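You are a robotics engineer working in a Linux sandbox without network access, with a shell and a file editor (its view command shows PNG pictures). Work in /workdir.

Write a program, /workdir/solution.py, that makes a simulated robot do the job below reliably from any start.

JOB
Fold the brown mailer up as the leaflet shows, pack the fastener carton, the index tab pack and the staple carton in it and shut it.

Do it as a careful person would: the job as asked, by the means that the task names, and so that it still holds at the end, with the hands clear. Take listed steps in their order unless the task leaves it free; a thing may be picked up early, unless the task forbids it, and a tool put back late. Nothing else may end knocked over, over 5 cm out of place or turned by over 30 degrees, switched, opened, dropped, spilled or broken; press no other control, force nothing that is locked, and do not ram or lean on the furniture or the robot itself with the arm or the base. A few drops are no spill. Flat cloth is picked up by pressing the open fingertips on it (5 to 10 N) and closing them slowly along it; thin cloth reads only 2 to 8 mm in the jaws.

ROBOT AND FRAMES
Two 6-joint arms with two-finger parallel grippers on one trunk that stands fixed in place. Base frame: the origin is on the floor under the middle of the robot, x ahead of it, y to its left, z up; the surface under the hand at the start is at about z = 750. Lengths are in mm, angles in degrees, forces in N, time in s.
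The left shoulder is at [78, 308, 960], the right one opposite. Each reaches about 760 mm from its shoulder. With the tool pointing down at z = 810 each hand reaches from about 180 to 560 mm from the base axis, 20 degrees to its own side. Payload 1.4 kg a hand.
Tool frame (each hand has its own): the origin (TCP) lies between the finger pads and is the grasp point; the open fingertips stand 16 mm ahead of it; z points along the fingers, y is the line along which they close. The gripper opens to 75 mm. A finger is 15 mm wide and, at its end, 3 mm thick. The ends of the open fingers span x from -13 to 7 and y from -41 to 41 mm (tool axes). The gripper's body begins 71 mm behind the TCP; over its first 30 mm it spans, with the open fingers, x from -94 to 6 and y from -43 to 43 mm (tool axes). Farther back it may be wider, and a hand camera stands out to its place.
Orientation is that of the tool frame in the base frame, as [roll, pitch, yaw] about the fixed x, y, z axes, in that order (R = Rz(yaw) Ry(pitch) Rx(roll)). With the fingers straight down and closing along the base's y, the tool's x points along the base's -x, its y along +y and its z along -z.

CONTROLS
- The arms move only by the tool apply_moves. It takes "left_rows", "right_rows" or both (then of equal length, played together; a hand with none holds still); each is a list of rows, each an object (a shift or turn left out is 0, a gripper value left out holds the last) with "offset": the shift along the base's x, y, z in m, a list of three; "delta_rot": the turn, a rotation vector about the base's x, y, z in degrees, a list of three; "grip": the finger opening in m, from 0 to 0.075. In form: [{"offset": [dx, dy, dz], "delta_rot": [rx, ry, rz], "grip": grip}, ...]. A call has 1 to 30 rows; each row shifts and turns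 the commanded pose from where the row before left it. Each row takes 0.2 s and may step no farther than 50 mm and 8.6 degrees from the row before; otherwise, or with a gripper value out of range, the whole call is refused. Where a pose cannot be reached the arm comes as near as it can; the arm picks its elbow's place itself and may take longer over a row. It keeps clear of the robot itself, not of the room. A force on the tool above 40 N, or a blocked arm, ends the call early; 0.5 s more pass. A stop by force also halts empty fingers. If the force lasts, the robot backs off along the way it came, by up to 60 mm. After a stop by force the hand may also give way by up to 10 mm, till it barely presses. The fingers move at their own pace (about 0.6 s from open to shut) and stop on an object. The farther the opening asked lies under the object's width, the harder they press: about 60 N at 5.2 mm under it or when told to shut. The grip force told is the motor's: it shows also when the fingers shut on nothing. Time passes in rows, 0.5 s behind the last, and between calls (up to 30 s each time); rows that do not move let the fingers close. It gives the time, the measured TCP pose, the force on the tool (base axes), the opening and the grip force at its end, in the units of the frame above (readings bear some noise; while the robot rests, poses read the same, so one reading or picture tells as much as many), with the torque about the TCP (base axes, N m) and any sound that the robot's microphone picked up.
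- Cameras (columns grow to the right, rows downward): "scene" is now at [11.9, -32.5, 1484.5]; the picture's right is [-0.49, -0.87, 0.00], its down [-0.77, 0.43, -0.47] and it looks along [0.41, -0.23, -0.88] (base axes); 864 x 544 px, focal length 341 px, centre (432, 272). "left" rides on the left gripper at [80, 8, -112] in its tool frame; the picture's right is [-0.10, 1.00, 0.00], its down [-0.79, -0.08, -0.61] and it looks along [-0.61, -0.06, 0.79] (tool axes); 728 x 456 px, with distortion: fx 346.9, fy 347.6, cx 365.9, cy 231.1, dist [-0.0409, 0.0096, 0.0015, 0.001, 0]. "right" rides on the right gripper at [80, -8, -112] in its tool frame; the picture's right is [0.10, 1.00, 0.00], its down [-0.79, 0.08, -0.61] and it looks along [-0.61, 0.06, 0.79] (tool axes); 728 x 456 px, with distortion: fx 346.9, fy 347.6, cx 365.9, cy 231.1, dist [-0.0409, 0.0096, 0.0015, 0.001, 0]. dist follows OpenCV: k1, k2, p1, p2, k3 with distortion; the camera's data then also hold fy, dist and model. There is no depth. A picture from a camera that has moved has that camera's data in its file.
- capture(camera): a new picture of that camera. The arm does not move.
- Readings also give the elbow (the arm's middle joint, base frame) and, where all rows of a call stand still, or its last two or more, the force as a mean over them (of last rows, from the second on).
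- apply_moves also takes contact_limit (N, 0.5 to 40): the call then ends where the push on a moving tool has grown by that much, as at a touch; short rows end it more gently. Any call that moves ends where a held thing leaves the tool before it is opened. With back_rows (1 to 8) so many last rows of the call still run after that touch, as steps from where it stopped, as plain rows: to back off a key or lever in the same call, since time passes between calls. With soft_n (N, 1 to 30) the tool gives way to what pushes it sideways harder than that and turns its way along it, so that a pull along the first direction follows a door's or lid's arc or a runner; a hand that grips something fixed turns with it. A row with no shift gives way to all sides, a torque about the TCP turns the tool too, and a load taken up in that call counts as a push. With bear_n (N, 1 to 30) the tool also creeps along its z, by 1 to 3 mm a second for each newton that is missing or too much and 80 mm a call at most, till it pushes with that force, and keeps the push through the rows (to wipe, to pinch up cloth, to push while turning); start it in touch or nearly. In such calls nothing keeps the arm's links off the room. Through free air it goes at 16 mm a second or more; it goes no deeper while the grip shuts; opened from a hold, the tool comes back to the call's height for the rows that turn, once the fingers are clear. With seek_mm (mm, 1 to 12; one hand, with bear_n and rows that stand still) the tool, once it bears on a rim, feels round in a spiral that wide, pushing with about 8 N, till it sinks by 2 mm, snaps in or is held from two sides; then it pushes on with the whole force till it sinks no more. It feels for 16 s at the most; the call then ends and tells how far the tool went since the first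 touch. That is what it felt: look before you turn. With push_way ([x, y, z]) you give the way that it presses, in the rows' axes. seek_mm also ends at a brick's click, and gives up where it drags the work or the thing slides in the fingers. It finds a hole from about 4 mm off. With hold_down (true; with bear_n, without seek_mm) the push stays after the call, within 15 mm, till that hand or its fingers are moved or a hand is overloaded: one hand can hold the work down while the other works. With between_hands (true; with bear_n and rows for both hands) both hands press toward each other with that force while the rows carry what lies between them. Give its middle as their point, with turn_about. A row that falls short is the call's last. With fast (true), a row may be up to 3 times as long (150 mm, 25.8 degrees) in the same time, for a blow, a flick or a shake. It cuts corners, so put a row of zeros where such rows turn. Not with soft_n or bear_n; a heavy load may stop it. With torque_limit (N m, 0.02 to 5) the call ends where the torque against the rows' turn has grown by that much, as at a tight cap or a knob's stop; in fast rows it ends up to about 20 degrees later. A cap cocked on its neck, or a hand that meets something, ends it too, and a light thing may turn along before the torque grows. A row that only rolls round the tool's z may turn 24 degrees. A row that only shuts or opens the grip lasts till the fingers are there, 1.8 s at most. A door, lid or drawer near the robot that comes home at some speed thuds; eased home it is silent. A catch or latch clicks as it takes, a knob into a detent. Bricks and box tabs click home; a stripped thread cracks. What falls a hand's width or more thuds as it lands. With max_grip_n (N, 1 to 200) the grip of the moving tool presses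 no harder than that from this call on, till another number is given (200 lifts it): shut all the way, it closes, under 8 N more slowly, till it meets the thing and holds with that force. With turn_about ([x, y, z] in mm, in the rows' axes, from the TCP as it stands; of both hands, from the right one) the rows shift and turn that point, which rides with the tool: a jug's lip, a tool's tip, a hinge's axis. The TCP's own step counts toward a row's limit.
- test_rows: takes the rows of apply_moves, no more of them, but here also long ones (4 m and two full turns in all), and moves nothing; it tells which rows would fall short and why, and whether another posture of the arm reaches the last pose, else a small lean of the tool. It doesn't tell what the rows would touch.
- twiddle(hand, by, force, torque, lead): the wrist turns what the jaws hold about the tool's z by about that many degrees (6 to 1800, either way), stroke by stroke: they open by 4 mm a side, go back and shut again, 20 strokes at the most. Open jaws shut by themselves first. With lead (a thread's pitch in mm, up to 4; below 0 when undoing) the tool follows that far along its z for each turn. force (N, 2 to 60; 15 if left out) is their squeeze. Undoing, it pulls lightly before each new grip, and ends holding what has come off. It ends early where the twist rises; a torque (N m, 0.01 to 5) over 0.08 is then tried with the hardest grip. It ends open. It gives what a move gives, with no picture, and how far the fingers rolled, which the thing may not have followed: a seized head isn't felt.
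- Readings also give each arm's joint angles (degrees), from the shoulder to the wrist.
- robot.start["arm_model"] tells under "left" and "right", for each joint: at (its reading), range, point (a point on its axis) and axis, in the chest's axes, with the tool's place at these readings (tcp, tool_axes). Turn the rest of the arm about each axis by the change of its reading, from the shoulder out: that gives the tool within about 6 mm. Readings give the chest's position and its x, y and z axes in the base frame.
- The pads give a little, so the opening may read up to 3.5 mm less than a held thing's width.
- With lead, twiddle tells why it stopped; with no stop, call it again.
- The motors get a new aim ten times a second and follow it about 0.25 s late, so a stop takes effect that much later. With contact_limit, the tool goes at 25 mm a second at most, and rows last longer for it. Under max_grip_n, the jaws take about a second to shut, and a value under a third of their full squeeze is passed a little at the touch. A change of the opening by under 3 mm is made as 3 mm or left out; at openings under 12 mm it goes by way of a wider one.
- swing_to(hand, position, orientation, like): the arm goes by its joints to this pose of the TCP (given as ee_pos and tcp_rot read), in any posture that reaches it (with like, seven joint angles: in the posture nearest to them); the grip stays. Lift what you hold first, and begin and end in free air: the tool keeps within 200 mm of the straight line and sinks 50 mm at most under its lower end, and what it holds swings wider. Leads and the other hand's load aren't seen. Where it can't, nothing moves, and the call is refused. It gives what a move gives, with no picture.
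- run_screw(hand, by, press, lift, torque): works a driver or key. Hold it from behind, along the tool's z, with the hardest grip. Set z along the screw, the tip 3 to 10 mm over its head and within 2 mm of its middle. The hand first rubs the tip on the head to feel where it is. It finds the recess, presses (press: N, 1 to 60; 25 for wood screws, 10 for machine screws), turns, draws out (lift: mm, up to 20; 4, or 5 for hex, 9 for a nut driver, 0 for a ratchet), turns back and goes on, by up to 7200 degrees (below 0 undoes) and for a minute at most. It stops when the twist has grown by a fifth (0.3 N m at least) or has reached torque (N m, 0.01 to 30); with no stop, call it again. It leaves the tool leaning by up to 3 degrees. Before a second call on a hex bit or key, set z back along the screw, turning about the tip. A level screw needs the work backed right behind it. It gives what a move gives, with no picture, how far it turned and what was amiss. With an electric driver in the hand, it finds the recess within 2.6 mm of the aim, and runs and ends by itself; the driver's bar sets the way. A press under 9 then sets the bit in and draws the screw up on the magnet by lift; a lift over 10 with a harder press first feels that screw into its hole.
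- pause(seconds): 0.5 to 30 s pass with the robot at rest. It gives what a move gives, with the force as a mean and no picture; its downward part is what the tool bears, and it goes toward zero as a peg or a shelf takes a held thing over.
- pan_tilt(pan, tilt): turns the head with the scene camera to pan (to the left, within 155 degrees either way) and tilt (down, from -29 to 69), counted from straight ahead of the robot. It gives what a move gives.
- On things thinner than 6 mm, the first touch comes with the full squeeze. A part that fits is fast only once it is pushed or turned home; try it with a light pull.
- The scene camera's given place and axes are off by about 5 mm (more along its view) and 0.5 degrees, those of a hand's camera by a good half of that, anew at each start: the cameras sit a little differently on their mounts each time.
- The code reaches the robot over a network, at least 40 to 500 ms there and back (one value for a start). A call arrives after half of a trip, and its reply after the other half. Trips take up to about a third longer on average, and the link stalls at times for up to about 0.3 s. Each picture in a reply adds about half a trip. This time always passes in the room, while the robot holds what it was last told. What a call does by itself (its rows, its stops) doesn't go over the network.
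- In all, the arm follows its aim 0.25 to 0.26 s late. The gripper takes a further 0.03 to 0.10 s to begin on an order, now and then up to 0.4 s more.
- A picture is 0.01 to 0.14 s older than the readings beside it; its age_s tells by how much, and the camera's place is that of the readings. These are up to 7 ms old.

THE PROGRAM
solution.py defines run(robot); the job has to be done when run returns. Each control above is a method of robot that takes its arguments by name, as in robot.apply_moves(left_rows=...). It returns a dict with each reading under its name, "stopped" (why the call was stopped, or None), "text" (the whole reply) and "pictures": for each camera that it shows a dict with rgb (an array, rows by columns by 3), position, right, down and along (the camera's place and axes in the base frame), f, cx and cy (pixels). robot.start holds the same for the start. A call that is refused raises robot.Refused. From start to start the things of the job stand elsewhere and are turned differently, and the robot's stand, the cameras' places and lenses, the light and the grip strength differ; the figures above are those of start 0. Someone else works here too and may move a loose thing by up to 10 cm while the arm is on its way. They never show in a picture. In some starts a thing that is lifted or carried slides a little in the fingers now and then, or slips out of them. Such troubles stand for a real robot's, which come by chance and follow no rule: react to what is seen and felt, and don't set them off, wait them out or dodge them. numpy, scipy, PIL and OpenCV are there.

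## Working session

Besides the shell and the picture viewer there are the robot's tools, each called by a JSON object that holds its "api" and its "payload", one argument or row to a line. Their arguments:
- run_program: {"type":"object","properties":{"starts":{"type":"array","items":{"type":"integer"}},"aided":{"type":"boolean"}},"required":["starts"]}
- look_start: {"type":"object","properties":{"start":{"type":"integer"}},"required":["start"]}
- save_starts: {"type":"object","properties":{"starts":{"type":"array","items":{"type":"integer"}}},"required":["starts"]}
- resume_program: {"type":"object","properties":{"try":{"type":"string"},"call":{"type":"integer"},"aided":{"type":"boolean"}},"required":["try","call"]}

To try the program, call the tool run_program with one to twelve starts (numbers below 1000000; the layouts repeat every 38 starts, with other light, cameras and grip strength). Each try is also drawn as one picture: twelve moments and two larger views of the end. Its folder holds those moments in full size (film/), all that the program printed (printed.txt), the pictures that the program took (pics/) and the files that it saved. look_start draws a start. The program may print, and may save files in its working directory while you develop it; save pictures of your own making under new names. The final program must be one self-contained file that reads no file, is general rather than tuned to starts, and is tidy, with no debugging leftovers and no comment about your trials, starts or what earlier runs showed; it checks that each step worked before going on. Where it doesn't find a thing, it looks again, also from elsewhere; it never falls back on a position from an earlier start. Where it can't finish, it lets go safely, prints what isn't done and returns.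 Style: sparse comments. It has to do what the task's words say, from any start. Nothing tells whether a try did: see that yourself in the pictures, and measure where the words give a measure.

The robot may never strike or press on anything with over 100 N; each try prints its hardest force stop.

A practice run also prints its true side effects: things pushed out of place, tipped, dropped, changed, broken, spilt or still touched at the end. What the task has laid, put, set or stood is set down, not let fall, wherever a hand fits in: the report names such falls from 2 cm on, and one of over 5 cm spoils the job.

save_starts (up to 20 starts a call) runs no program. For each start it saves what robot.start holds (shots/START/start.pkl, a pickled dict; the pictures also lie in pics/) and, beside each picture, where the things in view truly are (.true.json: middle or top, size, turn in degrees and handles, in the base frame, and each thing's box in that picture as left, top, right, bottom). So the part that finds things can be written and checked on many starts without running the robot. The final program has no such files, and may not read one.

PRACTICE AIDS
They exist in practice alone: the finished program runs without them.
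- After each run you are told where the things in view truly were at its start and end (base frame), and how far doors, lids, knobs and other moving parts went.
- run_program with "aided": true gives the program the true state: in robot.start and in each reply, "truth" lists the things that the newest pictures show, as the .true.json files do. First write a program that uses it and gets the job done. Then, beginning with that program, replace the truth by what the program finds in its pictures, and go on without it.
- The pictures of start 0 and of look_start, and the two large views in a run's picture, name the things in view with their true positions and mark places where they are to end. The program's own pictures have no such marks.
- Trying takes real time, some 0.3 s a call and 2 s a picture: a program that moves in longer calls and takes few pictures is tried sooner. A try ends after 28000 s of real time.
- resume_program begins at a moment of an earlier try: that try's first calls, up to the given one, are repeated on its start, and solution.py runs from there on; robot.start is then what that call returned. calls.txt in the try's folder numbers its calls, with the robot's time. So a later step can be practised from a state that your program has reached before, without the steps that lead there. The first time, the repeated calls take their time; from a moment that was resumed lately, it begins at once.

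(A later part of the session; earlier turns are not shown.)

{"api": "run_program", "payload": {
  "starts": [119,90,204,208,120,121,124,73],
  "aided": true
}}

```text
start 119: the program ran to its end; ended at 226 s after 98 calls; force stops 0; side effects: none; picture: runs/081_start119/film.png
truly, at the start (base frame, mm): brown mailer middle [432.0, -125.0, 751.0], turned -87.0 degrees; fastener carton middle [340.0, 290.0, 766.0], turned -93.0 degrees; brown mailer inside top [436.0, -124.0, 753.0], turned -87.0 degrees; index tab pack middle [425.0, 290.0, 766.0], turned -90.0 degrees; staple carton middle [510.0, 290.0, 766.0], turned -87.0 degrees; brown mailer left front ear middle [335.0, -14.0, 751.0], turned to -0.0 degrees (shut 90.0, open 0.0); brown mailer front wall middle [341.0, -130.0, 751.0], turned to 0.0 degrees (shut 90.0, open 0.0); brown mailer left outer wall middle [425.0, 3.0, 751.0], turned to -0.0 degrees (shut 90.0, open 0.0); brown mailer left wall top middle [423.0, 41.0, 751.0], turned to 0.0 degrees (shut 90.0, open 0.0); brown mailer right front ear middle [348.0, -245.0, 751.0], turned to -0.0 degrees (shut 90.0, open 0.0); brown mailer left inner wall middle [421.0, 78.0, 751.0], turned to 0.0 degrees (shut 90.0, open 0.0); brown mailer right outer wall middle [440.0, -252.0, 751.0], turned to -0.0 degrees (shut 90.0, open 0.0); brown mailer left back ear middle [516.0, -4.0, 751.0], turned to 0.0 degrees (shut 90.0, open 0.0); brown mailer back wall middle [524.0, -119.0, 751.0], turned to -0.0 degrees (shut 90.0, open 0.0); brown mailer right wall top middle [442.0, -290.0, 751.0], turned to 0.0 degrees (shut 90.0, open 0.0); goods board middle [425.0, 290.0, 754.0], turned -90.0 degrees
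truly, at the end (base frame, mm): brown mailer middle [394.0, -235.0, 763.0], turned -52.0 degrees; fastener carton middle [340.0, 290.0, 766.0], turned -93.0 degrees; brown mailer inside top [397.0, -232.0, 763.0], turned -52.0 degrees; index tab pack middle [425.0, 290.0, 766.0], turned -90.0 degrees; staple carton middle [510.0, 290.0, 766.0], turned -87.0 degrees; brown mailer right front ear middle [414.0, -361.0, 808.0], turned to -27.2 degrees (shut 90.0, open 0.0); brown mailer front wall middle [355.0, -265.0, 807.0], turned to 91.1 degrees (shut 90.0, open 0.0); goods board middle [425.0, 290.0, 754.0], turned -90.0 degrees; brown mailer left front ear middle [276.0, -183.0, 809.0], turned to -29.9 degrees (shut 90.0, open 0.0); brown mailer right outer wall middle [472.0, -336.0, 763.0], turned to 0.0 degrees (shut 90.0, open 0.0); brown mailer right wall top middle [495.0, -366.0, 763.0], turned to -0.1 degrees (shut 90.0, open 0.0); brown mailer right inner wall middle [518.0, -396.0, 763.0], turned to 0.1 degrees (shut 90.0, open 0.0); cleaning drawer middle [363.0, -500.0, 637.0], slid to 0.0 (shut 0.0, open 270.0); stationery drawer middle [364.0, 300.0, 637.0], slid to 0.0 (shut 0.0, open 270.0); brown mailer left outer wall middle [316.0, -133.0, 763.0], turned to 0.0 degrees (shut 90.0, open 0.0); brown mailer right back ear middle [536.0, -272.0, 752.0], turned to 0.0 degrees (shut 90.0, open 0.0)
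truly, parts that move: brown mailer left front ear turns from 90 (shut) to 0 (open) degrees: -0 at the start, -55.9 to -0 on the way, -29.9 at the end; brown mailer front wall turns from 90 (shut) to 0 (open) degrees: 0 at the start, 0 to 154.3 on the way, 91.1 at the end; brown mailer left outer wall turns from 90 (shut) to 0 (open) degrees: -0 at the start, -0 to 3.6 on the way, 0 at the end; brown mailer left wall top turns from 90 (shut) to 0 (open) degrees: 0 at the start, 0 to 0 on the way, 0 at the end; brown mailer right front ear turns from 90 (shut) to 0 (open) degrees: -0 at the start, -50.9 to -0 on the way, -27.2 at the end; brown mailer left inner wall turns from 90 (shut) to 0 (open) degrees: 0 at the start, 0 to 0 on the way, -0 at the end; brown mailer right outer wall turns from 90 (shut) to 0 (open) degrees: -0 at the start, -0 to 3.1 on the way, 0 at the end; brown mailer left back ear turns from 90 (shut) to 0 (open) degrees: 0 at the start, 0 to 0.1 on the way, 0.1 at the end

start 90: the program ran to its end; ended at 258 s after 111 calls; force stops 0; side effects: none; picture: runs/081_start90/film.png
truly, at the start (base frame, mm): brown mailer middle [411.0, -272.0, 751.0], turned -90.0 degrees; fastener carton middle [340.0, 90.0, 766.0], turned -93.0 degrees; brown mailer inside top [415.0, -272.0, 753.0], turned -90.0 degrees; index tab pack middle [425.0, 90.0, 766.0], turned -90.0 degrees; staple carton middle [510.0, 90.0, 766.0], turned -87.0 degrees; brown mailer front wall middle [320.0, -272.0, 751.0], turned to 0.0 degrees (shut 90.0, open 0.0); goods board middle [425.0, 90.0, 754.0], turned -90.0 degrees; brown mailer left front ear middle [321.0, -157.0, 751.0], turned to -0.0 degrees (shut 90.0, open 0.0); brown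 mailer left outer wall middle [411.0, -144.0, 751.0], turned to -0.0 degrees (shut 90.0, open 0.0); brown mailer right front ear middle [321.0, -388.0, 751.0], turned to -0.0 degrees (shut 90.0, open 0.0); brown mailer back wall middle [503.0, -272.0, 751.0], turned to -0.0 degrees (shut 90.0, open 0.0); brown mailer right outer wall middle [411.0, -400.0, 751.0], turned to -0.0 degrees (shut 90.0, open 0.0); brown mailer left wall top middle [411.0, -106.0, 751.0], turned to 0.0 degrees (shut 90.0, open 0.0); brown mailer left back ear middle [502.0, -157.0, 751.0], turned to 0.0 degrees (shut 90.0, open 0.0); brown mailer left inner wall middle [411.0, -69.0, 751.0], turned to 0.0 degrees (shut 90.0, open 0.0); brown mailer right wall top middle [411.0, -438.0, 751.0], turned to 0.0 degrees (shut 90.0, open 0.0)
truly, at the end (base frame, mm): brown mailer middle [409.0, -229.0, 757.0], turned -52.0 degrees; fastener carton middle [340.0, 90.0, 766.0], turned -93.0 degrees; brown mailer inside top [412.0, -227.0, 758.0], turned -52.0 degrees; index tab pack middle [425.0, 90.0, 766.0], turned -90.0 degrees; staple carton middle [510.0, 90.0, 766.0], turned -87.0 degrees; brown mailer right front ear middle [428.0, -358.0, 797.0], turned to -25.6 degrees (shut 90.0, open 0.0); brown mailer front wall middle [367.0, -262.0, 797.0], turned to 90.8 degrees (shut 90.0, open 0.0); brown mailer left front ear middle [287.0, -182.0, 797.0], turned to -28.8 degrees (shut 90.0, open 0.0); brown mailer right outer wall middle [488.0, -329.0, 757.0], turned to 0.0 degrees (shut 90.0, open 0.0); brown mailer right wall top middle [512.0, -359.0, 757.0], turned to -0.1 degrees (shut 90.0, open 0.0); brown mailer right inner wall middle [535.0, -388.0, 757.0], turned to 0.1 degrees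 (shut 90.0, open 0.0); brown mailer left outer wall middle [329.0, -129.0, 757.0], turned to 0.0 degrees (shut 90.0, open 0.0); brown mailer right back ear middle [551.0, -264.0, 752.0], turned to 0.0 degrees (shut 90.0, open 0.0); brown mailer left wall top middle [306.0, -99.0, 757.0], turned to 0.1 degrees (shut 90.0, open 0.0); brown mailer back wall middle [481.0, -172.0, 752.0], turned to 5.5 degrees (shut 90.0, open 0.0); cleaning drawer middle [363.0, -700.0, 637.0], slid to 0.0 (shut 0.0, open 270.0)
truly, parts that move: brown mailer front wall turns from 90 (shut) to 0 (open) degrees: 0 at the start, -0.2 to 153.7 on the way, 90.8 at the end; brown mailer left front ear turns from 90 (shut) to 0 (open) degrees: -0 at the start, -53.7 to -0 on the way, -28.8 at the end; brown mailer left outer wall turns from 90 (shut) to 0 (open) degrees: -0 at the start, -0 to 1 on the way, 0 at the end; brown mailer right front ear turns from 90 (shut) to 0 (open) degrees: -0 at the start, -48.2 to -0 on the way, -25.6 at the end; brown mailer back wall turns from 90 (shut) to 0 (open) degrees: -0 at the start, -0 to 5.5 on the way, 5.5 at the end; brown mailer right outer wall turns from 90 (shut) to 0 (open) degrees: -0 at the start, -0 to 0.9 on the way, 0 at the end; brown mailer left wall top turns from 90 (shut) to 0 (open) degrees: 0 at the start, 0 to 0.1 on the way, 0.1 at the end; brown mailer left back ear turns from 90 (shut) to 0 (open) degrees: 0 at the start, 0 to 0.1 on the way, 0.1 at the end

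start 204: the program ran to its end; ended at 487 s after 195 calls; force stops 0; side effects: none; picture: runs/081_start204/film.png
truly, at the start (base frame, mm): brown mailer middle [411.0, -272.0, 751.0], turned -90.0 degrees; fastener carton middle [340.0, 90.0, 766.0], turned -93.0 degrees; brown mailer inside top [415.0, -272.0, 753.0], turned -90.0 degrees; index tab pack middle [425.0, 90.0, 766.0], turned -90.0 degrees; staple carton middle [510.0, 90.0, 766.0], turned -87.0 degrees; brown mailer front wall middle [320.0, -272.0, 751.0], turned to 0.0 degrees (shut 90.0, open 0.0); brown mailer left front ear middle [321.0, -157.0, 751.0], turned to -0.0 degrees (shut 90.0, open 0.0); brown mailer left outer wall middle [411.0, -144.0, 751.0], turned to -0.0 degrees (shut 90.0, open 0.0); brown mailer left wall top middle [411.0, -106.0, 751.0], turned to 0.0 degrees (shut 90.0, open 0.0); brown mailer left inner wall middle [411.0, -69.0, 751.0], turned to 0.0 degrees (shut 90.0, open 0.0); brown mailer right front ear middle [321.0, -388.0, 751.0], turned to -0.0 degrees (shut 90.0, open 0.0); brown mailer left back ear middle [502.0, -157.0, 751.0], turned to 0.0 degrees (shut 90.0, open 0.0); brown mailer back wall middle [503.0, -272.0, 751.0], turned to -0.0 degrees (shut 90.0, open 0.0); brown mailer right outer wall middle [411.0, -400.0, 751.0], turned to -0.0 degrees (shut 90.0, open 0.0); brown mailer right wall top middle [411.0, -438.0, 751.0], turned to 0.0 degrees (shut 90.0, open 0.0); brown mailer right back ear middle [502.0, -388.0, 751.0], turned to 0.0 degrees (shut 90.0, open 0.0)
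truly, at the end (base frame, mm): brown mailer middle [408.0, -230.0, 766.0], turned -50.0 degrees; fastener carton middle [340.0, 90.0, 766.0], turned -93.0 degrees; brown mailer inside top [411.0, -227.0, 766.0], turned -50.0 degrees; index tab pack middle [425.0, 90.0, 766.0], turned -90.0 degrees; staple carton middle [510.0, 90.0, 766.0], turned -87.0 degrees; brown mailer right front ear middle [434.0, -354.0, 815.0], turned to -28.6 degrees (shut 90.0, open 0.0); brown mailer front wall middle [372.0, -260.0, 813.0], turned to 91.7 degrees (shut 90.0, open 0.0); brown mailer left front ear middle [291.0, -182.0, 815.0], turned to -31.5 degrees (shut 90.0, open 0.0); brown mailer right outer wall middle [489.0, -329.0, 766.0], turned to 0.0 degrees (shut 90.0, open 0.0); brown mailer right wall top middle [513.0, -358.0, 766.0], turned to -0.1 degrees (shut 90.0, open 0.0); brown mailer right inner wall middle [537.0, -387.0, 766.0], turned to 0.1 degrees (shut 90.0, open 0.0); brown mailer left outer wall middle [326.0, -131.0, 766.0], turned to 0.0 degrees (shut 90.0, open 0.0); brown mailer left wall top middle [302.0, -102.0, 766.0], turned to 0.0 degrees (shut 90.0, open 0.0); brown mailer right back ear middle [550.0, -263.0, 752.0], turned to 0.0 degrees (shut 90.0, open 0.0); brown mailer back wall middle [478.0, -172.0, 752.0], turned to 14.0 degrees (shut 90.0, open 0.0); cleaning drawer middle [363.0, -700.0, 637.0], slid to 0.0 (shut 0.0, open 270.0)
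truly, parts that move: brown mailer front wall turns from 90 (shut) to 0 (open) degrees: 0 at the start, -0.4 to 155 on the way, 91.7 at the end; brown mailer left front ear turns from 90 (shut) to 0 (open) degrees: -0 at the start, -58.2 to -0 on the way, -31.5 at the end; brown mailer left outer wall turns from 90 (shut) to 0 (open) degrees: -0 at the start, -0 to 3.6 on the way, 0 at the end; brown mailer left wall top turns from 90 (shut) to 0 (open) degrees: 0 at the start, 0 to 0.1 on the way, 0 at the end; brown mailer left inner wall turns from 90 (shut) to 0 (open) degrees: 0 at the start, -0.1 to 0 on the way, -0.1 at the end; brown mailer right front ear turns from 90 (shut) to 0 (open) degrees: -0 at the start, -52.9 to -0 on the way, -28.6 at the end; brown mailer left back ear turns from 90 (shut) to 0 (open) degrees: 0 at the start, 0 to 0.1 on the way, 0.1 at the end; brown mailer back wall turns from 90 (shut) to 0 (open) degrees: -0 at the start, -0 to 42.3 on the way, 14 at the end

start 208: the program ran to its end; ended at 302 s after 113 calls; force stops 0; side effects: none; picture: runs/081_start208/film.png
truly, at the start (base frame, mm): brown mailer middle [275.0, -172.0, 751.0], turned -97.0 degrees; fastener carton middle [290.0, 190.0, 766.0], turned -93.0 degrees; brown mailer inside top [279.0, -173.0, 753.0], turned -97.0 degrees; index tab pack middle [375.0, 190.0, 766.0], turned -90.0 degrees; staple carton middle [460.0, 190.0, 766.0], turned -87.0 degrees; goods board middle [375.0, 190.0, 754.0], turned -90.0 degrees; brown mailer left inner wall middle [301.0, 29.0, 751.0], turned to 0.0 degrees (shut 90.0, open 0.0); brown mailer back wall middle [367.0, -184.0, 751.0], turned to -0.0 degrees (shut 90.0, open 0.0);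 brown mailer left outer wall middle [292.0, -45.0, 751.0], turned to -0.0 degrees (shut 90.0, open 0.0); brown mailer left back ear middle [380.0, -69.0, 751.0], turned to 0.0 degrees (shut 90.0, open 0.0); brown mailer left wall top middle [297.0, -8.0, 751.0], turned to 0.0 degrees (shut 90.0, open 0.0); brown mailer front wall middle [184.0, -160.0, 751.0], turned to 0.0 degrees (shut 90.0, open 0.0); brown mailer left front ear middle [200.0, -46.0, 751.0], turned to -0.0 degrees (shut 90.0, open 0.0); brown mailer lid middle [456.0, -196.0, 751.0], turned to -0.0 degrees (shut 90.0, open 0.0); brown mailer left lid wing middle [470.0, -89.0, 751.0], turned to 0.0 degrees (shut 90.0, open 0.0); brown mailer right back ear middle [350.0, -298.0, 751.0], turned to 0.0 degrees (shut 90.0, open 0.0)
truly, at the end (base frame, mm): brown mailer middle [404.0, -232.0, 757.0], turned -51.0 degrees; fastener carton middle [290.0, 190.0, 766.0], turned -93.0 degrees; brown mailer inside top [407.0, -229.0, 758.0], turned -51.0 degrees; index tab pack middle [375.0, 190.0, 766.0], turned -90.0 degrees; staple carton middle [460.0, 190.0, 766.0], turned -87.0 degrees; brown mailer right front ear middle [426.0, -360.0, 797.0], turned to -25.8 degrees (shut 90.0, open 0.0); brown mailer front wall middle [363.0, -265.0, 797.0], turned to 91.1 degrees (shut 90.0, open 0.0); brown mailer left front ear middle [282.0, -186.0, 797.0], turned to -29.0 degrees (shut 90.0, open 0.0); brown mailer right outer wall middle [485.0, -331.0, 757.0], turned to 0.0 degrees (shut 90.0, open 0.0); brown mailer right wall top middle [509.0, -360.0, 757.0], turned to -0.1 degrees (shut 90.0, open 0.0); brown mailer right inner wall middle [533.0, -389.0, 757.0], turned to 0.1 degrees (shut 90.0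, open 0.0); goods board middle [375.0, 190.0, 754.0], turned -90.0 degrees; cleaning drawer middle [313.0, -600.0, 637.0], slid to 0.0 (shut 0.0, open 270.0); brown mailer left outer wall middle [323.0, -133.0, 757.0], turned to 0.0 degrees (shut 90.0, open 0.0); brown mailer right back ear middle [547.0, -264.0, 752.0], turned to 0.1 degrees (shut 90.0, open 0.0); brown mailer left wall top middle [299.0, -103.0, 757.0], turned to 0.1 degrees (shut 90.0, open 0.0)
truly, parts that move: brown mailer left inner wall turns from 90 (shut) to 0 (open) degrees: 0 at the start, 0 to 0 on the way, -0 at the end; brown mailer back wall turns from 90 (shut) to 0 (open) degrees: -0 at the start, -0 to 5.6 on the way, 5.6 at the end; brown mailer left outer wall turns from 90 (shut) to 0 (open) degrees: -0 at the start, -0 to 0.9 on the way, 0 at the end; brown mailer left back ear turns from 90 (shut) to 0 (open) degrees: 0 at the start, 0 to 0.1 on the way, 0.1 at the end; brown mailer left wall top turns from 90 (shut) to 0 (open) degrees: 0 at the start, 0 to 0.1 on the way, 0.1 at the end; brown mailer front wall turns from 90 (shut) to 0 (open) degrees: 0 at the start, -0.2 to 153.7 on the way, 91.1 at the end; brown mailer left front ear turns from 90 (shut) to 0 (open) degrees: -0 at the start, -53.8 to -0 on the way, -29 at the end; brown mailer lid turns from 90 (shut) to 0 (open) degrees: -0 at the start, -0 to 0.1 on the way, 0.1 at the end

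start 120: the program ran to its end; ended at 262 s after 100 calls; force stops 0; side effects: none; picture: runs/081_start120/film.png
truly, at the start (base frame, mm): brown mailer middle [433.0, -245.0, 751.0], turned -97.0 degrees; fastener carton middle [390.0, 190.0, 766.0], turned -93.0 degrees; brown mailer inside top [436.0, -246.0, 753.0], turned -97.0 degrees; index tab pack middle [475.0, 190.0, 766.0], turned -90.0 degrees; staple carton middle [560.0, 190.0, 766.0], turned -87.0 degrees; brown mailer left front ear middle [356.0, -120.0, 751.0], turned to -0.0 degrees (shut 90.0, open 0.0); brown mailer front wall middle [341.0, -234.0, 751.0], turned to 0.0 degrees (shut 90.0, open 0.0); brown mailer left outer wall middle [448.0, -118.0, 751.0], turned to -0.0 degrees (shut 90.0, open 0.0); brown mailer left wall top middle [452.0, -80.0, 751.0], turned to 0.0 degrees (shut 90.0, open 0.0); brown mailer left inner wall middle [456.0, -43.0, 751.0], turned to 0.0 degrees (shut 90.0, open 0.0); brown mailer right front ear middle [329.0, -349.0, 751.0], turned to -0.0 degrees (shut 90.0, open 0.0); brown mailer left back ear middle [536.0, -141.0, 751.0], turned to 0.0 degrees (shut 90.0, open 0.0); brown mailer back wall middle [524.0, -256.0, 751.0], turned to -0.0 degrees (shut 90.0, open 0.0); brown mailer right outer wall middle [417.0, -372.0, 751.0], turned to -0.0 degrees (shut 90.0, open 0.0); brown mailer right wall top middle [413.0, -410.0, 751.0], turned to 0.0 degrees (shut 90.0, open 0.0); brown mailer right back ear middle [509.0, -370.0, 751.0], turned to 0.0 degrees (shut 90.0, open 0.0)
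truly, at the end (base frame, mm): brown mailer middle [397.0, -227.0, 763.0], turned -53.0 degrees; fastener carton middle [390.0, 190.0, 766.0], turned -93.0 degrees; brown mailer inside top [401.0, -225.0, 764.0], turned -53.0 degrees; index tab pack middle [475.0, 190.0, 766.0], turned -90.0 degrees; staple carton middle [560.0, 190.0, 766.0], turned -87.0 degrees; brown mailer right front ear middle [417.0, -354.0, 810.0], turned to -28.0 degrees (shut 90.0, open 0.0); brown mailer front wall middle [359.0, -256.0, 808.0], turned to 91.5 degrees (shut 90.0, open 0.0); brown mailer left front ear middle [281.0, -175.0, 810.0], turned to -30.7 degrees (shut 90.0, open 0.0); brown mailer right outer wall middle [475.0, -329.0, 763.0], turned to 0.0 degrees (shut 90.0, open 0.0); brown mailer right wall top middle [497.0, -359.0, 763.0], turned to -0.1 degrees (shut 90.0, open 0.0); brown mailer right inner wall middle [520.0, -389.0, 763.0], turned to 0.1 degrees (shut 90.0, open 0.0); brown mailer left outer wall middle [320.0, -125.0, 763.0], turned to 0.0 degrees (shut 90.0, open 0.0); cleaning drawer middle [413.0, -600.0, 637.0], slid to 0.0 (shut 0.0, open 270.0); brown mailer right back ear middle [539.0, -265.0, 752.0], turned to 0.0 degrees (shut 90.0, open 0.0); brown mailer back wall middle [470.0, -172.0, 752.0], turned to 11.5 degrees (shut 90.0, open 0.0); brown mailer left wall top middle [297.0, -95.0, 763.0], turned to -0.0 degrees (shut 90.0, open 0.0)
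truly, parts that move: brown mailer left front ear turns from 90 (shut) to 0 (open) degrees: -0 at the start, -56.9 to -0 on the way, -30.7 at the end; brown mailer front wall turns from 90 (shut) to 0 (open) degrees: 0 at the start, 0 to 154.6 on the way, 91.5 at the end; brown mailer left outer wall turns from 90 (shut) to 0 (open) degrees: -0 at the start, -0 to 3.7 on the way, 0 at the end; brown mailer left wall top turns from 90 (shut) to 0 (open) degrees: 0 at the start, 0 to 0 on the way, -0 at the end; brown mailer left inner wall turns from 90 (shut) to 0 (open) degrees: 0 at the start, 0 to 0 on the way, -0 at the end; brown mailer right front ear turns from 90 (shut) to 0 (open) degrees: -0 at the start, -52 to -0 on the way, -28 at the end; brown mailer left back ear turns from 90 (shut) to 0 (open) degrees: 0 at the start, 0 to 0.1 on the way, 0.1 at the end; brown mailer back wall turns from 90 (shut) to 0 (open) degrees: -0 at the start, -0 to 35.7 on the way, 11.5 at the end

start 121: the program ran to its end; ended at 297 s after 119 calls; force stops 0; side effects: none; picture: runs/081_start121/film.png
truly, at the start (base frame, mm): brown mailer middle [325.0, -214.0, 751.0], turned -99.0 degrees; fastener carton middle [340.0, 140.0, 766.0], turned -93.0 degrees; brown mailer inside top [329.0, -215.0, 753.0], turned -99.0 degrees; index tab pack middle [425.0, 140.0, 766.0], turned -90.0 degrees; staple carton middle [510.0, 140.0, 766.0], turned -87.0 degrees; brown mailer back wall middle [416.0, -229.0, 751.0], turned to -0.0 degrees (shut 90.0, open 0.0); brown mailer left outer wall middle [346.0, -88.0, 751.0], turned to -0.0 degrees (shut 90.0, open 0.0); brown mailer left back ear middle [433.0, -115.0, 751.0], turned to 0.0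 degrees (shut 90.0, open 0.0); brown mailer front wall middle [235.0, -200.0, 751.0], turned to 0.0 degrees (shut 90.0, open 0.0); brown mailer left wall top middle [352.0, -51.0, 751.0], turned to 0.0 degrees (shut 90.0, open 0.0); brown mailer left front ear middle [254.0, -86.0, 751.0], turned to -0.0 degrees (shut 90.0, open 0.0); brown mailer left inner wall middle [358.0, -14.0, 751.0], turned to 0.0 degrees (shut 90.0, open 0.0); brown mailer right outer wall middle [305.0, -341.0, 751.0], turned to -0.0 degrees (shut 90.0, open 0.0); brown mailer lid middle [505.0, -244.0, 751.0], turned to -0.0 degrees (shut 90.0, open 0.0); brown mailer right back ear middle [396.0, -343.0, 751.0], turned to 0.0 degrees (shut 90.0, open 0.0); brown mailer left lid wing middle [523.0, -137.0, 751.0], turned to 0.0 degrees (shut 90.0, open 0.0)
truly, at the end (base frame, mm): brown mailer middle [383.0, -229.0, 763.0], turned -52.0 degrees; fastener carton middle [340.0, 140.0, 766.0], turned -93.0 degrees; brown mailer inside top [387.0, -226.0, 764.0], turned -52.0 degrees; index tab pack middle [425.0, 140.0, 766.0], turned -90.0 degrees; staple carton middle [510.0, 140.0, 766.0], turned -87.0 degrees; brown mailer right front ear middle [405.0, -355.0, 809.0], turned to -26.4 degrees (shut 90.0, open 0.0); brown mailer front wall middle [345.0, -259.0, 808.0], turned to 91.2 degrees (shut 90.0, open 0.0); brown mailer left front ear middle [266.0, -178.0, 810.0], turned to -29.8 degrees (shut 90.0, open 0.0); brown mailer right outer wall middle [462.0, -330.0, 763.0], turned to 0.0 degrees (shut 90.0, open 0.0); brown mailer right wall top middle [485.0, -360.0, 763.0], turned to -0.1 degrees (shut 90.0, open 0.0); brown mailer right inner wall middle [508.0, -390.0, 763.0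], turned to 0.1 degrees (shut 90.0, open 0.0); brown mailer left outer wall middle [305.0, -128.0, 763.0], turned to 0.0 degrees (shut 90.0, open 0.0); brown mailer right back ear middle [525.0, -266.0, 752.0], turned to 0.0 degrees (shut 90.0, open 0.0); cleaning drawer middle [363.0, -650.0, 637.0], slid to 0.0 (shut 0.0, open 270.0); brown mailer back wall middle [455.0, -173.0, 752.0], turned to 11.3 degrees (shut 90.0, open 0.0); brown mailer left wall top middle [282.0, -98.0, 763.0], turned to -0.0 degrees (shut 90.0, open 0.0)
truly, parts that move: brown mailer back wall turns from 90 (shut) to 0 (open) degrees: -0 at the start, -0 to 36.2 on the way, 11.3 at the end; brown mailer left outer wall turns from 90 (shut) to 0 (open) degrees: -0 at the start, -0 to 4.1 on the way, 0 at the end; brown mailer left back ear turns from 90 (shut) to 0 (open) degrees: 0 at the start, 0 to 0.1 on the way, 0.1 at the end; brown mailer front wall turns from 90 (shut) to 0 (open) degrees: 0 at the start, 0 to 154.1 on the way, 91.2 at the end; brown mailer left wall top turns from 90 (shut) to 0 (open) degrees: 0 at the start, 0 to 0 on the way, -0 at the end; brown mailer left front ear turns from 90 (shut) to 0 (open) degrees: -0 at the start, -55.2 to -0 on the way, -29.8 at the end; brown mailer left inner wall turns from 90 (shut) to 0 (open) degrees: 0 at the start, 0 to 0 on the way, -0 at the end; brown mailer right outer wall turns from 90 (shut) to 0 (open) degrees: -0 at the start, -0 to 3.5 on the way, 0 at the end

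start 124: the program ran to its end; ended at 214 s after 87 calls; force stops 0; side effects: none; picture: runs/081_start124/film.png
truly, at the start (base frame, mm): brown mailer middle [385.0, -183.0, 751.0], turned -72.0 degrees; fastener carton middle [339.0, 251.0, 766.0], turned -95.0 degrees; brown mailer inside top [388.0, -182.0, 753.0], turned -72.0 degrees; index tab pack middle [424.0, 249.0, 766.0], turned -91.0 degrees; staple carton middle [509.0, 247.0, 766.0], turned -88.0 degrees; brown mailer left front ear middle [263.0, -101.0, 751.0], turned to -0.0 degrees (shut 90.0, open 0.0); brown mailer left outer wall middle [345.0, -62.0, 751.0], turned to -0.0 degrees (shut 90.0, open 0.0); brown mailer left wall top middle [333.0, -26.0, 751.0], turned to 0.0 degrees (shut 90.0, open 0.0); brown mailer left inner wall middle [322.0, 10.0, 751.0], turned to 0.0 degrees (shut 90.0, open 0.0); brown mailer front wall middle [297.0, -212.0, 751.0], turned to 0.0 degrees (shut 90.0, open 0.0); brown mailer left back ear middle [435.0, -45.0, 751.0], turned to 0.0 degrees (shut 90.0, open 0.0); goods board middle [424.0, 249.0, 754.0], turned -91.0 degrees; brown mailer back wall middle [472.0, -155.0, 751.0], turned to -0.0 degrees (shut 90.0, open 0.0); brown mailer left lid wing middle [525.0, -25.0, 751.0], turned to 0.0 degrees (shut 90.0, open 0.0); brown mailer right front ear middle [334.0, -321.0, 751.0], turned to -0.0 degrees (shut 90.0, open 0.0); brown mailer right outer wall middle [424.0, -305.0, 751.0], turned to -0.0 degrees (shut 90.0, open 0.0)
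truly, at the end (base frame, mm): brown mailer middle [392.0, -231.0, 763.0], turned -54.0 degrees; fastener carton middle [339.0, 251.0, 766.0], turned -95.0 degrees; brown mailer inside top [396.0, -229.0, 764.0], turned -54.0 degrees; index tab pack middle [424.0, 249.0, 766.0], turned -91.0 degrees; staple carton middle [509.0, 247.0, 766.0], turned -88.0 degrees; brown mailer right front ear middle [410.0, -358.0, 809.0], turned to -28.0 degrees (shut 90.0, open 0.0); brown mailer front wall middle [353.0, -260.0, 808.0], turned to 91.5 degrees (shut 90.0, open 0.0); brown mailer left front ear middle [276.0, -177.0, 810.0], turned to -31.2 degrees (shut 90.0, open 0.0); brown mailer right outer wall middle [468.0, -334.0, 763.0], turned to 0.0 degrees (shut 90.0, open 0.0); brown mailer right wall top middle [490.0, -365.0, 763.0], turned to -0.1 degrees (shut 90.0, open 0.0); goods board middle [424.0, 249.0, 754.0], turned -91.0 degrees; brown mailer right inner wall middle [512.0, -395.0, 763.0], turned to 0.1 degrees (shut 90.0, open 0.0); cleaning drawer middle [364.0, -550.0, 637.0], slid to 0.0 (shut 0.0, open 270.0); brown mailer left outer wall middle [317.0, -128.0, 763.0], turned to 0.0 degrees (shut 90.0, open 0.0); stationery drawer middle [364.0, 250.0, 637.0], slid to 0.0 (shut 0.0, open 270.0); brown mailer right back ear middle [533.0, -272.0, 752.0], turned to 0.0 degrees (shut 90.0, open 0.0)
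truly, parts that move: brown mailer left front ear turns from 90 (shut) to 0 (open) degrees: -0 at the start, -57.6 to -0 on the way, -31.2 at the end; brown mailer left outer wall turns from 90 (shut) to 0 (open) degrees: -0 at the start, -0 to 3.3 on the way, 0 at the end; brown mailer left wall top turns from 90 (shut) to 0 (open) degrees: 0 at the start, 0 to 0 on the way, 0 at the end; brown mailer left inner wall turns from 90 (shut) to 0 (open) degrees: 0 at the start, 0 to 0 on the way, -0 at the end; brown mailer front wall turns from 90 (shut) to 0 (open) degrees: 0 at the start, 0 to 154.8 on the way, 91.5 at the end; brown mailer left back ear turns from 90 (shut) to 0 (open) degrees: 0 at the start, 0 to 0 on the way, 0 at the end; brown mailer back wall turns from 90 (shut) to 0 (open) degrees: -0 at the start, -0 to 35.9 on the way, 11.2 at the end; brown mailer left lid wing turns from 90 (shut) to 0 (open) degrees: 0 at the start, 0 to 0.1 on the way, 0 at the end

start 73: the program ran to its end; ended at 273 s after 117 calls; force stops 0; side effects: none; picture: runs/081_start73/film.png
truly, at the start (base frame, mm): brown mailer middle [403.0, -65.0, 751.0], turned -105.0 degrees; fastener carton middle [390.0, 290.0, 766.0], turned -93.0 degrees; brown mailer inside top [407.0, -66.0, 753.0], turned -105.0 degrees; index tab pack middle [475.0, 290.0, 766.0], turned -90.0 degrees; staple carton middle [560.0, 290.0, 766.0], turned -87.0 degrees; brown mailer front wall middle [314.0, -41.0, 751.0], turned to 0.0 degrees (shut 90.0, open 0.0); brown mailer right front ear middle [285.0, -152.0, 751.0], turned to -0.0 degrees (shut 90.0, open 0.0); brown mailer left front ear middle [346.0, 70.0, 751.0], turned to -0.0 degrees (shut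 90.0, open 0.0); brown mailer right outer wall middle [369.0, -188.0, 751.0], turned to -0.0 degrees (shut 90.0, open 0.0); brown mailer left outer wall middle [437.0, 58.0, 751.0], turned to -0.0 degrees (shut 90.0, open 0.0); brown mailer right wall top middle [359.0, -225.0, 751.0], turned to 0.0 degrees (shut 90.0, open 0.0); brown mailer left wall top middle [447.0, 95.0, 751.0], turned to 0.0 degrees (shut 90.0, open 0.0); brown mailer back wall middle [492.0, -90.0, 751.0], turned to -0.0 degrees (shut 90.0, open 0.0); brown mailer right inner wall middle [349.0, -261.0, 751.0], turned to 0.0 degrees (shut 90.0, open 0.0); brown mailer right back ear middle [459.0, -201.0, 751.0], turned to 0.0 degrees (shut 90.0, open 0.0); brown mailer left inner wall middle [457.0, 131.0, 751.0], turned to 0.0 degrees (shut 90.0, open 0.0)
truly, at the end (base frame, mm): brown mailer middle [397.0, -229.0, 763.0], turned -52.0 degrees; fastener carton middle [390.0, 290.0, 766.0], turned -93.0 degrees; brown mailer inside top [400.0, -226.0, 764.0], turned -52.0 degrees; index tab pack middle [475.0, 290.0, 766.0], turned -90.0 degrees; staple carton middle [560.0, 290.0, 766.0], turned -87.0 degrees; brown mailer right front ear middle [418.0, -355.0, 809.0], turned to -27.2 degrees (shut 90.0, open 0.0); brown mailer front wall middle [358.0, -259.0, 808.0], turned to 91.2 degrees (shut 90.0, open 0.0); brown mailer left front ear middle [279.0, -178.0, 809.0], turned to -30.0 degrees (shut 90.0, open 0.0); brown mailer right outer wall middle [475.0, -330.0, 763.0], turned to 0.0 degrees (shut 90.0, open 0.0); brown mailer right wall top middle [498.0, -360.0, 763.0], turned to -0.1 degrees (shut 90.0, open 0.0); brown mailer right inner wall middle [521.0, -389.0, 763.0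], turned to 0.1 degrees (shut 90.0, open 0.0); goods board middle [475.0, 290.0, 754.0], turned -90.0 degrees; cleaning drawer middle [413.0, -500.0, 637.0], slid to 0.0 (shut 0.0, open 270.0); brown mailer left outer wall middle [318.0, -127.0, 763.0], turned to 0.0 degrees (shut 90.0, open 0.0); stationery drawer middle [414.0, 300.0, 637.0], slid to 0.0 (shut 0.0, open 270.0); brown mailer right back ear middle [538.0, -265.0, 752.0], turned to 0.0 degrees (shut 90.0, open 0.0)
truly, parts that move: brown mailer front wall turns from 90 (shut) to 0 (open) degrees: 0 at the start, 0 to 154.3 on the way, 91.2 at the end; brown mailer right front ear turns from 90 (shut) to 0 (open) degrees: -0 at the start, -50.7 to -0 on the way, -27.2 at the end; brown mailer left front ear turns from 90 (shut) to 0 (open) degrees: -0 at the start, -55.8 to -0 on the way, -30 at the end; brown mailer right outer wall turns from 90 (shut) to 0 (open) degrees: -0 at the start, -0 to 3.2 on the way, 0 at the end; brown mailer left outer wall turns from 90 (shut) to 0 (open) degrees: -0 at the start, -0 to 3.7 on the way, 0 at the end; brown mailer right wall top turns from 90 (shut) to 0 (open) degrees: 0 at the start, -0.1 to 0 on the way, -0.1 at the end; brown mailer left wall top turns from 90 (shut) to 0 (open) degrees: 0 at the start, 0 to 0 on the way, -0 at the end; brown mailer back wall turns from 90 (shut) to 0 (open) degrees: -0 at the start, -0 to 36.2 on the way, 11.1 at the end
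```

```bash
cd /workdir && cp old/solution_074.py solution.py; for r in runs/081_*; do echo "== $r"; grep -E "loaded|peeled|Trouble|pinned:|front=" $r/out.txt | cut -c1-140; done
```

```text
== runs/081_start119
#82 174s loaded 0.2: M=390,-234,752 -54 t0   L[-27.5  74.9  -7. ]o0 R[  51.8 -126.    -1.5]o65
#85 182s peeled 152 -2: M=401,-228,785 -53 t36 F=9.7 B=35.7 lo=3.6 ro=3.1  L[-27.1  75.9  -6.9]o0 R[ 55.  -80.6 116.1]o65
#90 197s pinned: M=392,-235,753 -53 t2 F=13.0 B=10.1  L[-42.8  33.2  -6.8]o0 R[  52.1 -115.4    2.2]o40
#98 226s located [ 391.9 -232.3] -52.8 base=9.6 back=9.5 left front ear=-30.9 right front ear=-27.2 front=91.2 0.87: M=394,-235,763 -52 t11 
== runs/081_start120
#84 205s loaded 0.1: M=393,-226,752 -54 t0   L[-29.1  78.4  -6.5]o0 R[  54.  -126.1   -0.6]o64
#87 214s peeled 164 8: M=405,-221,785 -53 t36 F=9.5 B=35.7 lo=3.7 ro=3.2  L[-28.2  79.7  -6.4]o0 R[ 59.3 -80.  116.2]o65
#92 231s pinned: M=396,-228,753 -53 t1 F=12.5 B=11.0  L[-41.3  37.3  -6.5]o0 R[  51.8 -116.1    3.1]o40
#100 261s located [ 397.1 -233.3] -54.2 base=11.0 back=10.9 left front ear=-31.7 right front ear=-28.1 front=90.9 0.91: M=397,-227,763 -53 t
== runs/081_start121
#103 240s loaded 1.4: M=381,-229,752 -53 t0   L[-29.4  81.1  -5.5]o0 R[  53.6 -124.8   -0.7]o65
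#106 249s peeled 171 14: M=391,-222,786 -52 t36 F=9.6 B=36.2 lo=4.1 ro=3.5  L[-29.3  81.6  -5.7]o0 R[ 55.2 -79.8 117.5]o65
#111 266s pinned: M=382,-230,753 -52 t1 F=13.7 B=10.6  L[-43.1  37.3  -8.6]o0 R[  54.2 -115.2    2.5]o40
#119 296s located [ 385.6 -234.8] -53.6 base=10.6 back=10.6 left front ear=-32.3 right front ear=-29.1 front=94.4 0.80: M=383,-229,763 -52 t
== runs/081_start124
#71 159s loaded 2.1: M=390,-231,752 -55 t0   L[-26.2  72.6  -8.1]o0 R[  52.  -124.1    0.4]o64
#74 168s peeled 170 13: M=400,-225,786 -54 t36 F=9.2 B=35.9 lo=3.3 ro=2.9  L[-25.8  73.6  -7.7]o0 R[ 53.9 -79.1 117.7]o64
#79 184s pinned: M=391,-232,753 -54 t1 F=11.8 B=10.5  L[-41.4  32.5  -7.7]o0 R[  52.6 -115.     4.8]o40
#87 213s located [ 388.1 -228.5] -53.3 base=10.7 back=10.7 left front ear=-32.6 right front ear=-27.6 front=90.7 0.92: M=392,-231,763 -54 t1
== runs/081_start204
#95 217s loaded 2.7: M=402,-230,752 -55 t0   L[-27.4  67.8  -9.4]o0 R[  50.2 -123.5    0.9]o64
#98 226s peeled 148 148: M=407,-231,752 -52 t1   L[-26.4  70.3  -9.4]o0 R[ 65.1 -28.2 122.4]o64
#103 241s pinned: M=413,-227,751 -52 t0   L[-46.3  29.5 -12.1]o0 R[  52.7 -114.4    5.7]o40
#111 272s located [ 403.7 -227.7] -52.5 base=2.0 back=2.4 left front ear=-12.3 right front ear=-2.9 front=1.9 0.94: M=413,-227,752 -52 t1  
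Trouble with the front wall: the front is not folded far enough.
#113 272s located [ 403.7 -227.7] -52.5 base=1.7 back=2.1 front=3.3 0.95: M=413,-227,752 -52 t1  
#179 432s loaded 2.7: M=401,-229,752 -53 t0   L[-28.2  68.9 -10.2]o0 R[  51.1 -123.5    0.8]o64
#182 441s peeled 159 22: M=418,-221,791 -51 t43 F=9.1 B=42.3 lo=3.4 ro=3.2  L[-26.8  71.1 -10.1]o0 R[ 60.6 -60.  117.5]o64
#187 457s pinned: M=405,-231,752 -51 t0 F=11.7 B=13.1  L[-45.6  30.5 -12. ]o0 R[  51.6 -114.5    5.3]o40
#195 487s located [ 398.6 -231.9] -50.8 base=13.7 back=13.9 left front ear=-32.1 right front ear=-28.4 front=90.7 0.92: M=408,-230,766 -50 t
== runs/081_start208
#96 242s loaded 1.5: M=398,-232,752 -53 t0   L[-28.3  69.5  -8.4]o0 R[  53.5 -124.7    0.6]o64
#99 252s peeled 113 147: M=401,-234,755 -51 t3 B=3.4  L[-27.8  70.9  -8.1]o0 R[ 69.1 -37.2 119.6]o64
#105 270s pinned: M=403,-232,752 -51 t0 F=12.2 B=5.3  L[-44.5  32.5  -8.8]o0 R[  56.2 -116.6    4.6]o40
#113 301s located [ 394.6 -232.2] -50.7 base=5.2 back=5.3 left front ear=-27.0 right front ear=-25.2 front=90.1 0.93: M=404,-232,757 -51 t6 
== runs/081_start73
#101 219s loaded -0.1: M=392,-228,752 -54 t0   L[-27.3  71.3  -7.2]o0 R[  54.4 -126.3    0.1]o64
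#104 228s peeled 143 40: M=404,-222,786 -53 t36 F=9.5 B=36.2 lo=3.7 ro=3.2  L[-26.4  72.6  -7. ]o0 R[ 58.7 -79.2 117.8]o64
#109 243s pinned: M=395,-229,752 -53 t1 F=12.6 B=10.4  L[-41.4  32.6  -7.2]o0 R[  53.1 -116.7    4. ]o40
#117 273s located [ 392.7 -229.9] -52.1 base=9.9 back=9.8 left front ear=-32.2 right front ear=-28.0 front=92.3 0.89: M=397,-229,763 -52 t11
== runs/081_start90
#94 204s loaded 2.4: M=401,-230,752 -54 t0   L[-27.   67.5  -9.7]o0 R[  52.7 -123.8    1. ]o64
#97 212s peeled 71 147: M=406,-232,755 -52 t3 B=3.1  L[-25.7  70.   -9.7]o0 R[ 70.7 -31.  122.2]o64
#103 228s pinned: M=408,-229,752 -52 t0 F=12.6 B=5.3  L[-43.4  29.6 -10.7]o0 R[  55.3 -114.5    5.7]o41
#111 257s located [ 400.6 -229.2] -51.5 base=5.8 back=6.0 left front ear=-25.9 right front ear=-24.9 front=89.2 0.93: M=409,-229,757 -52 t6 
```

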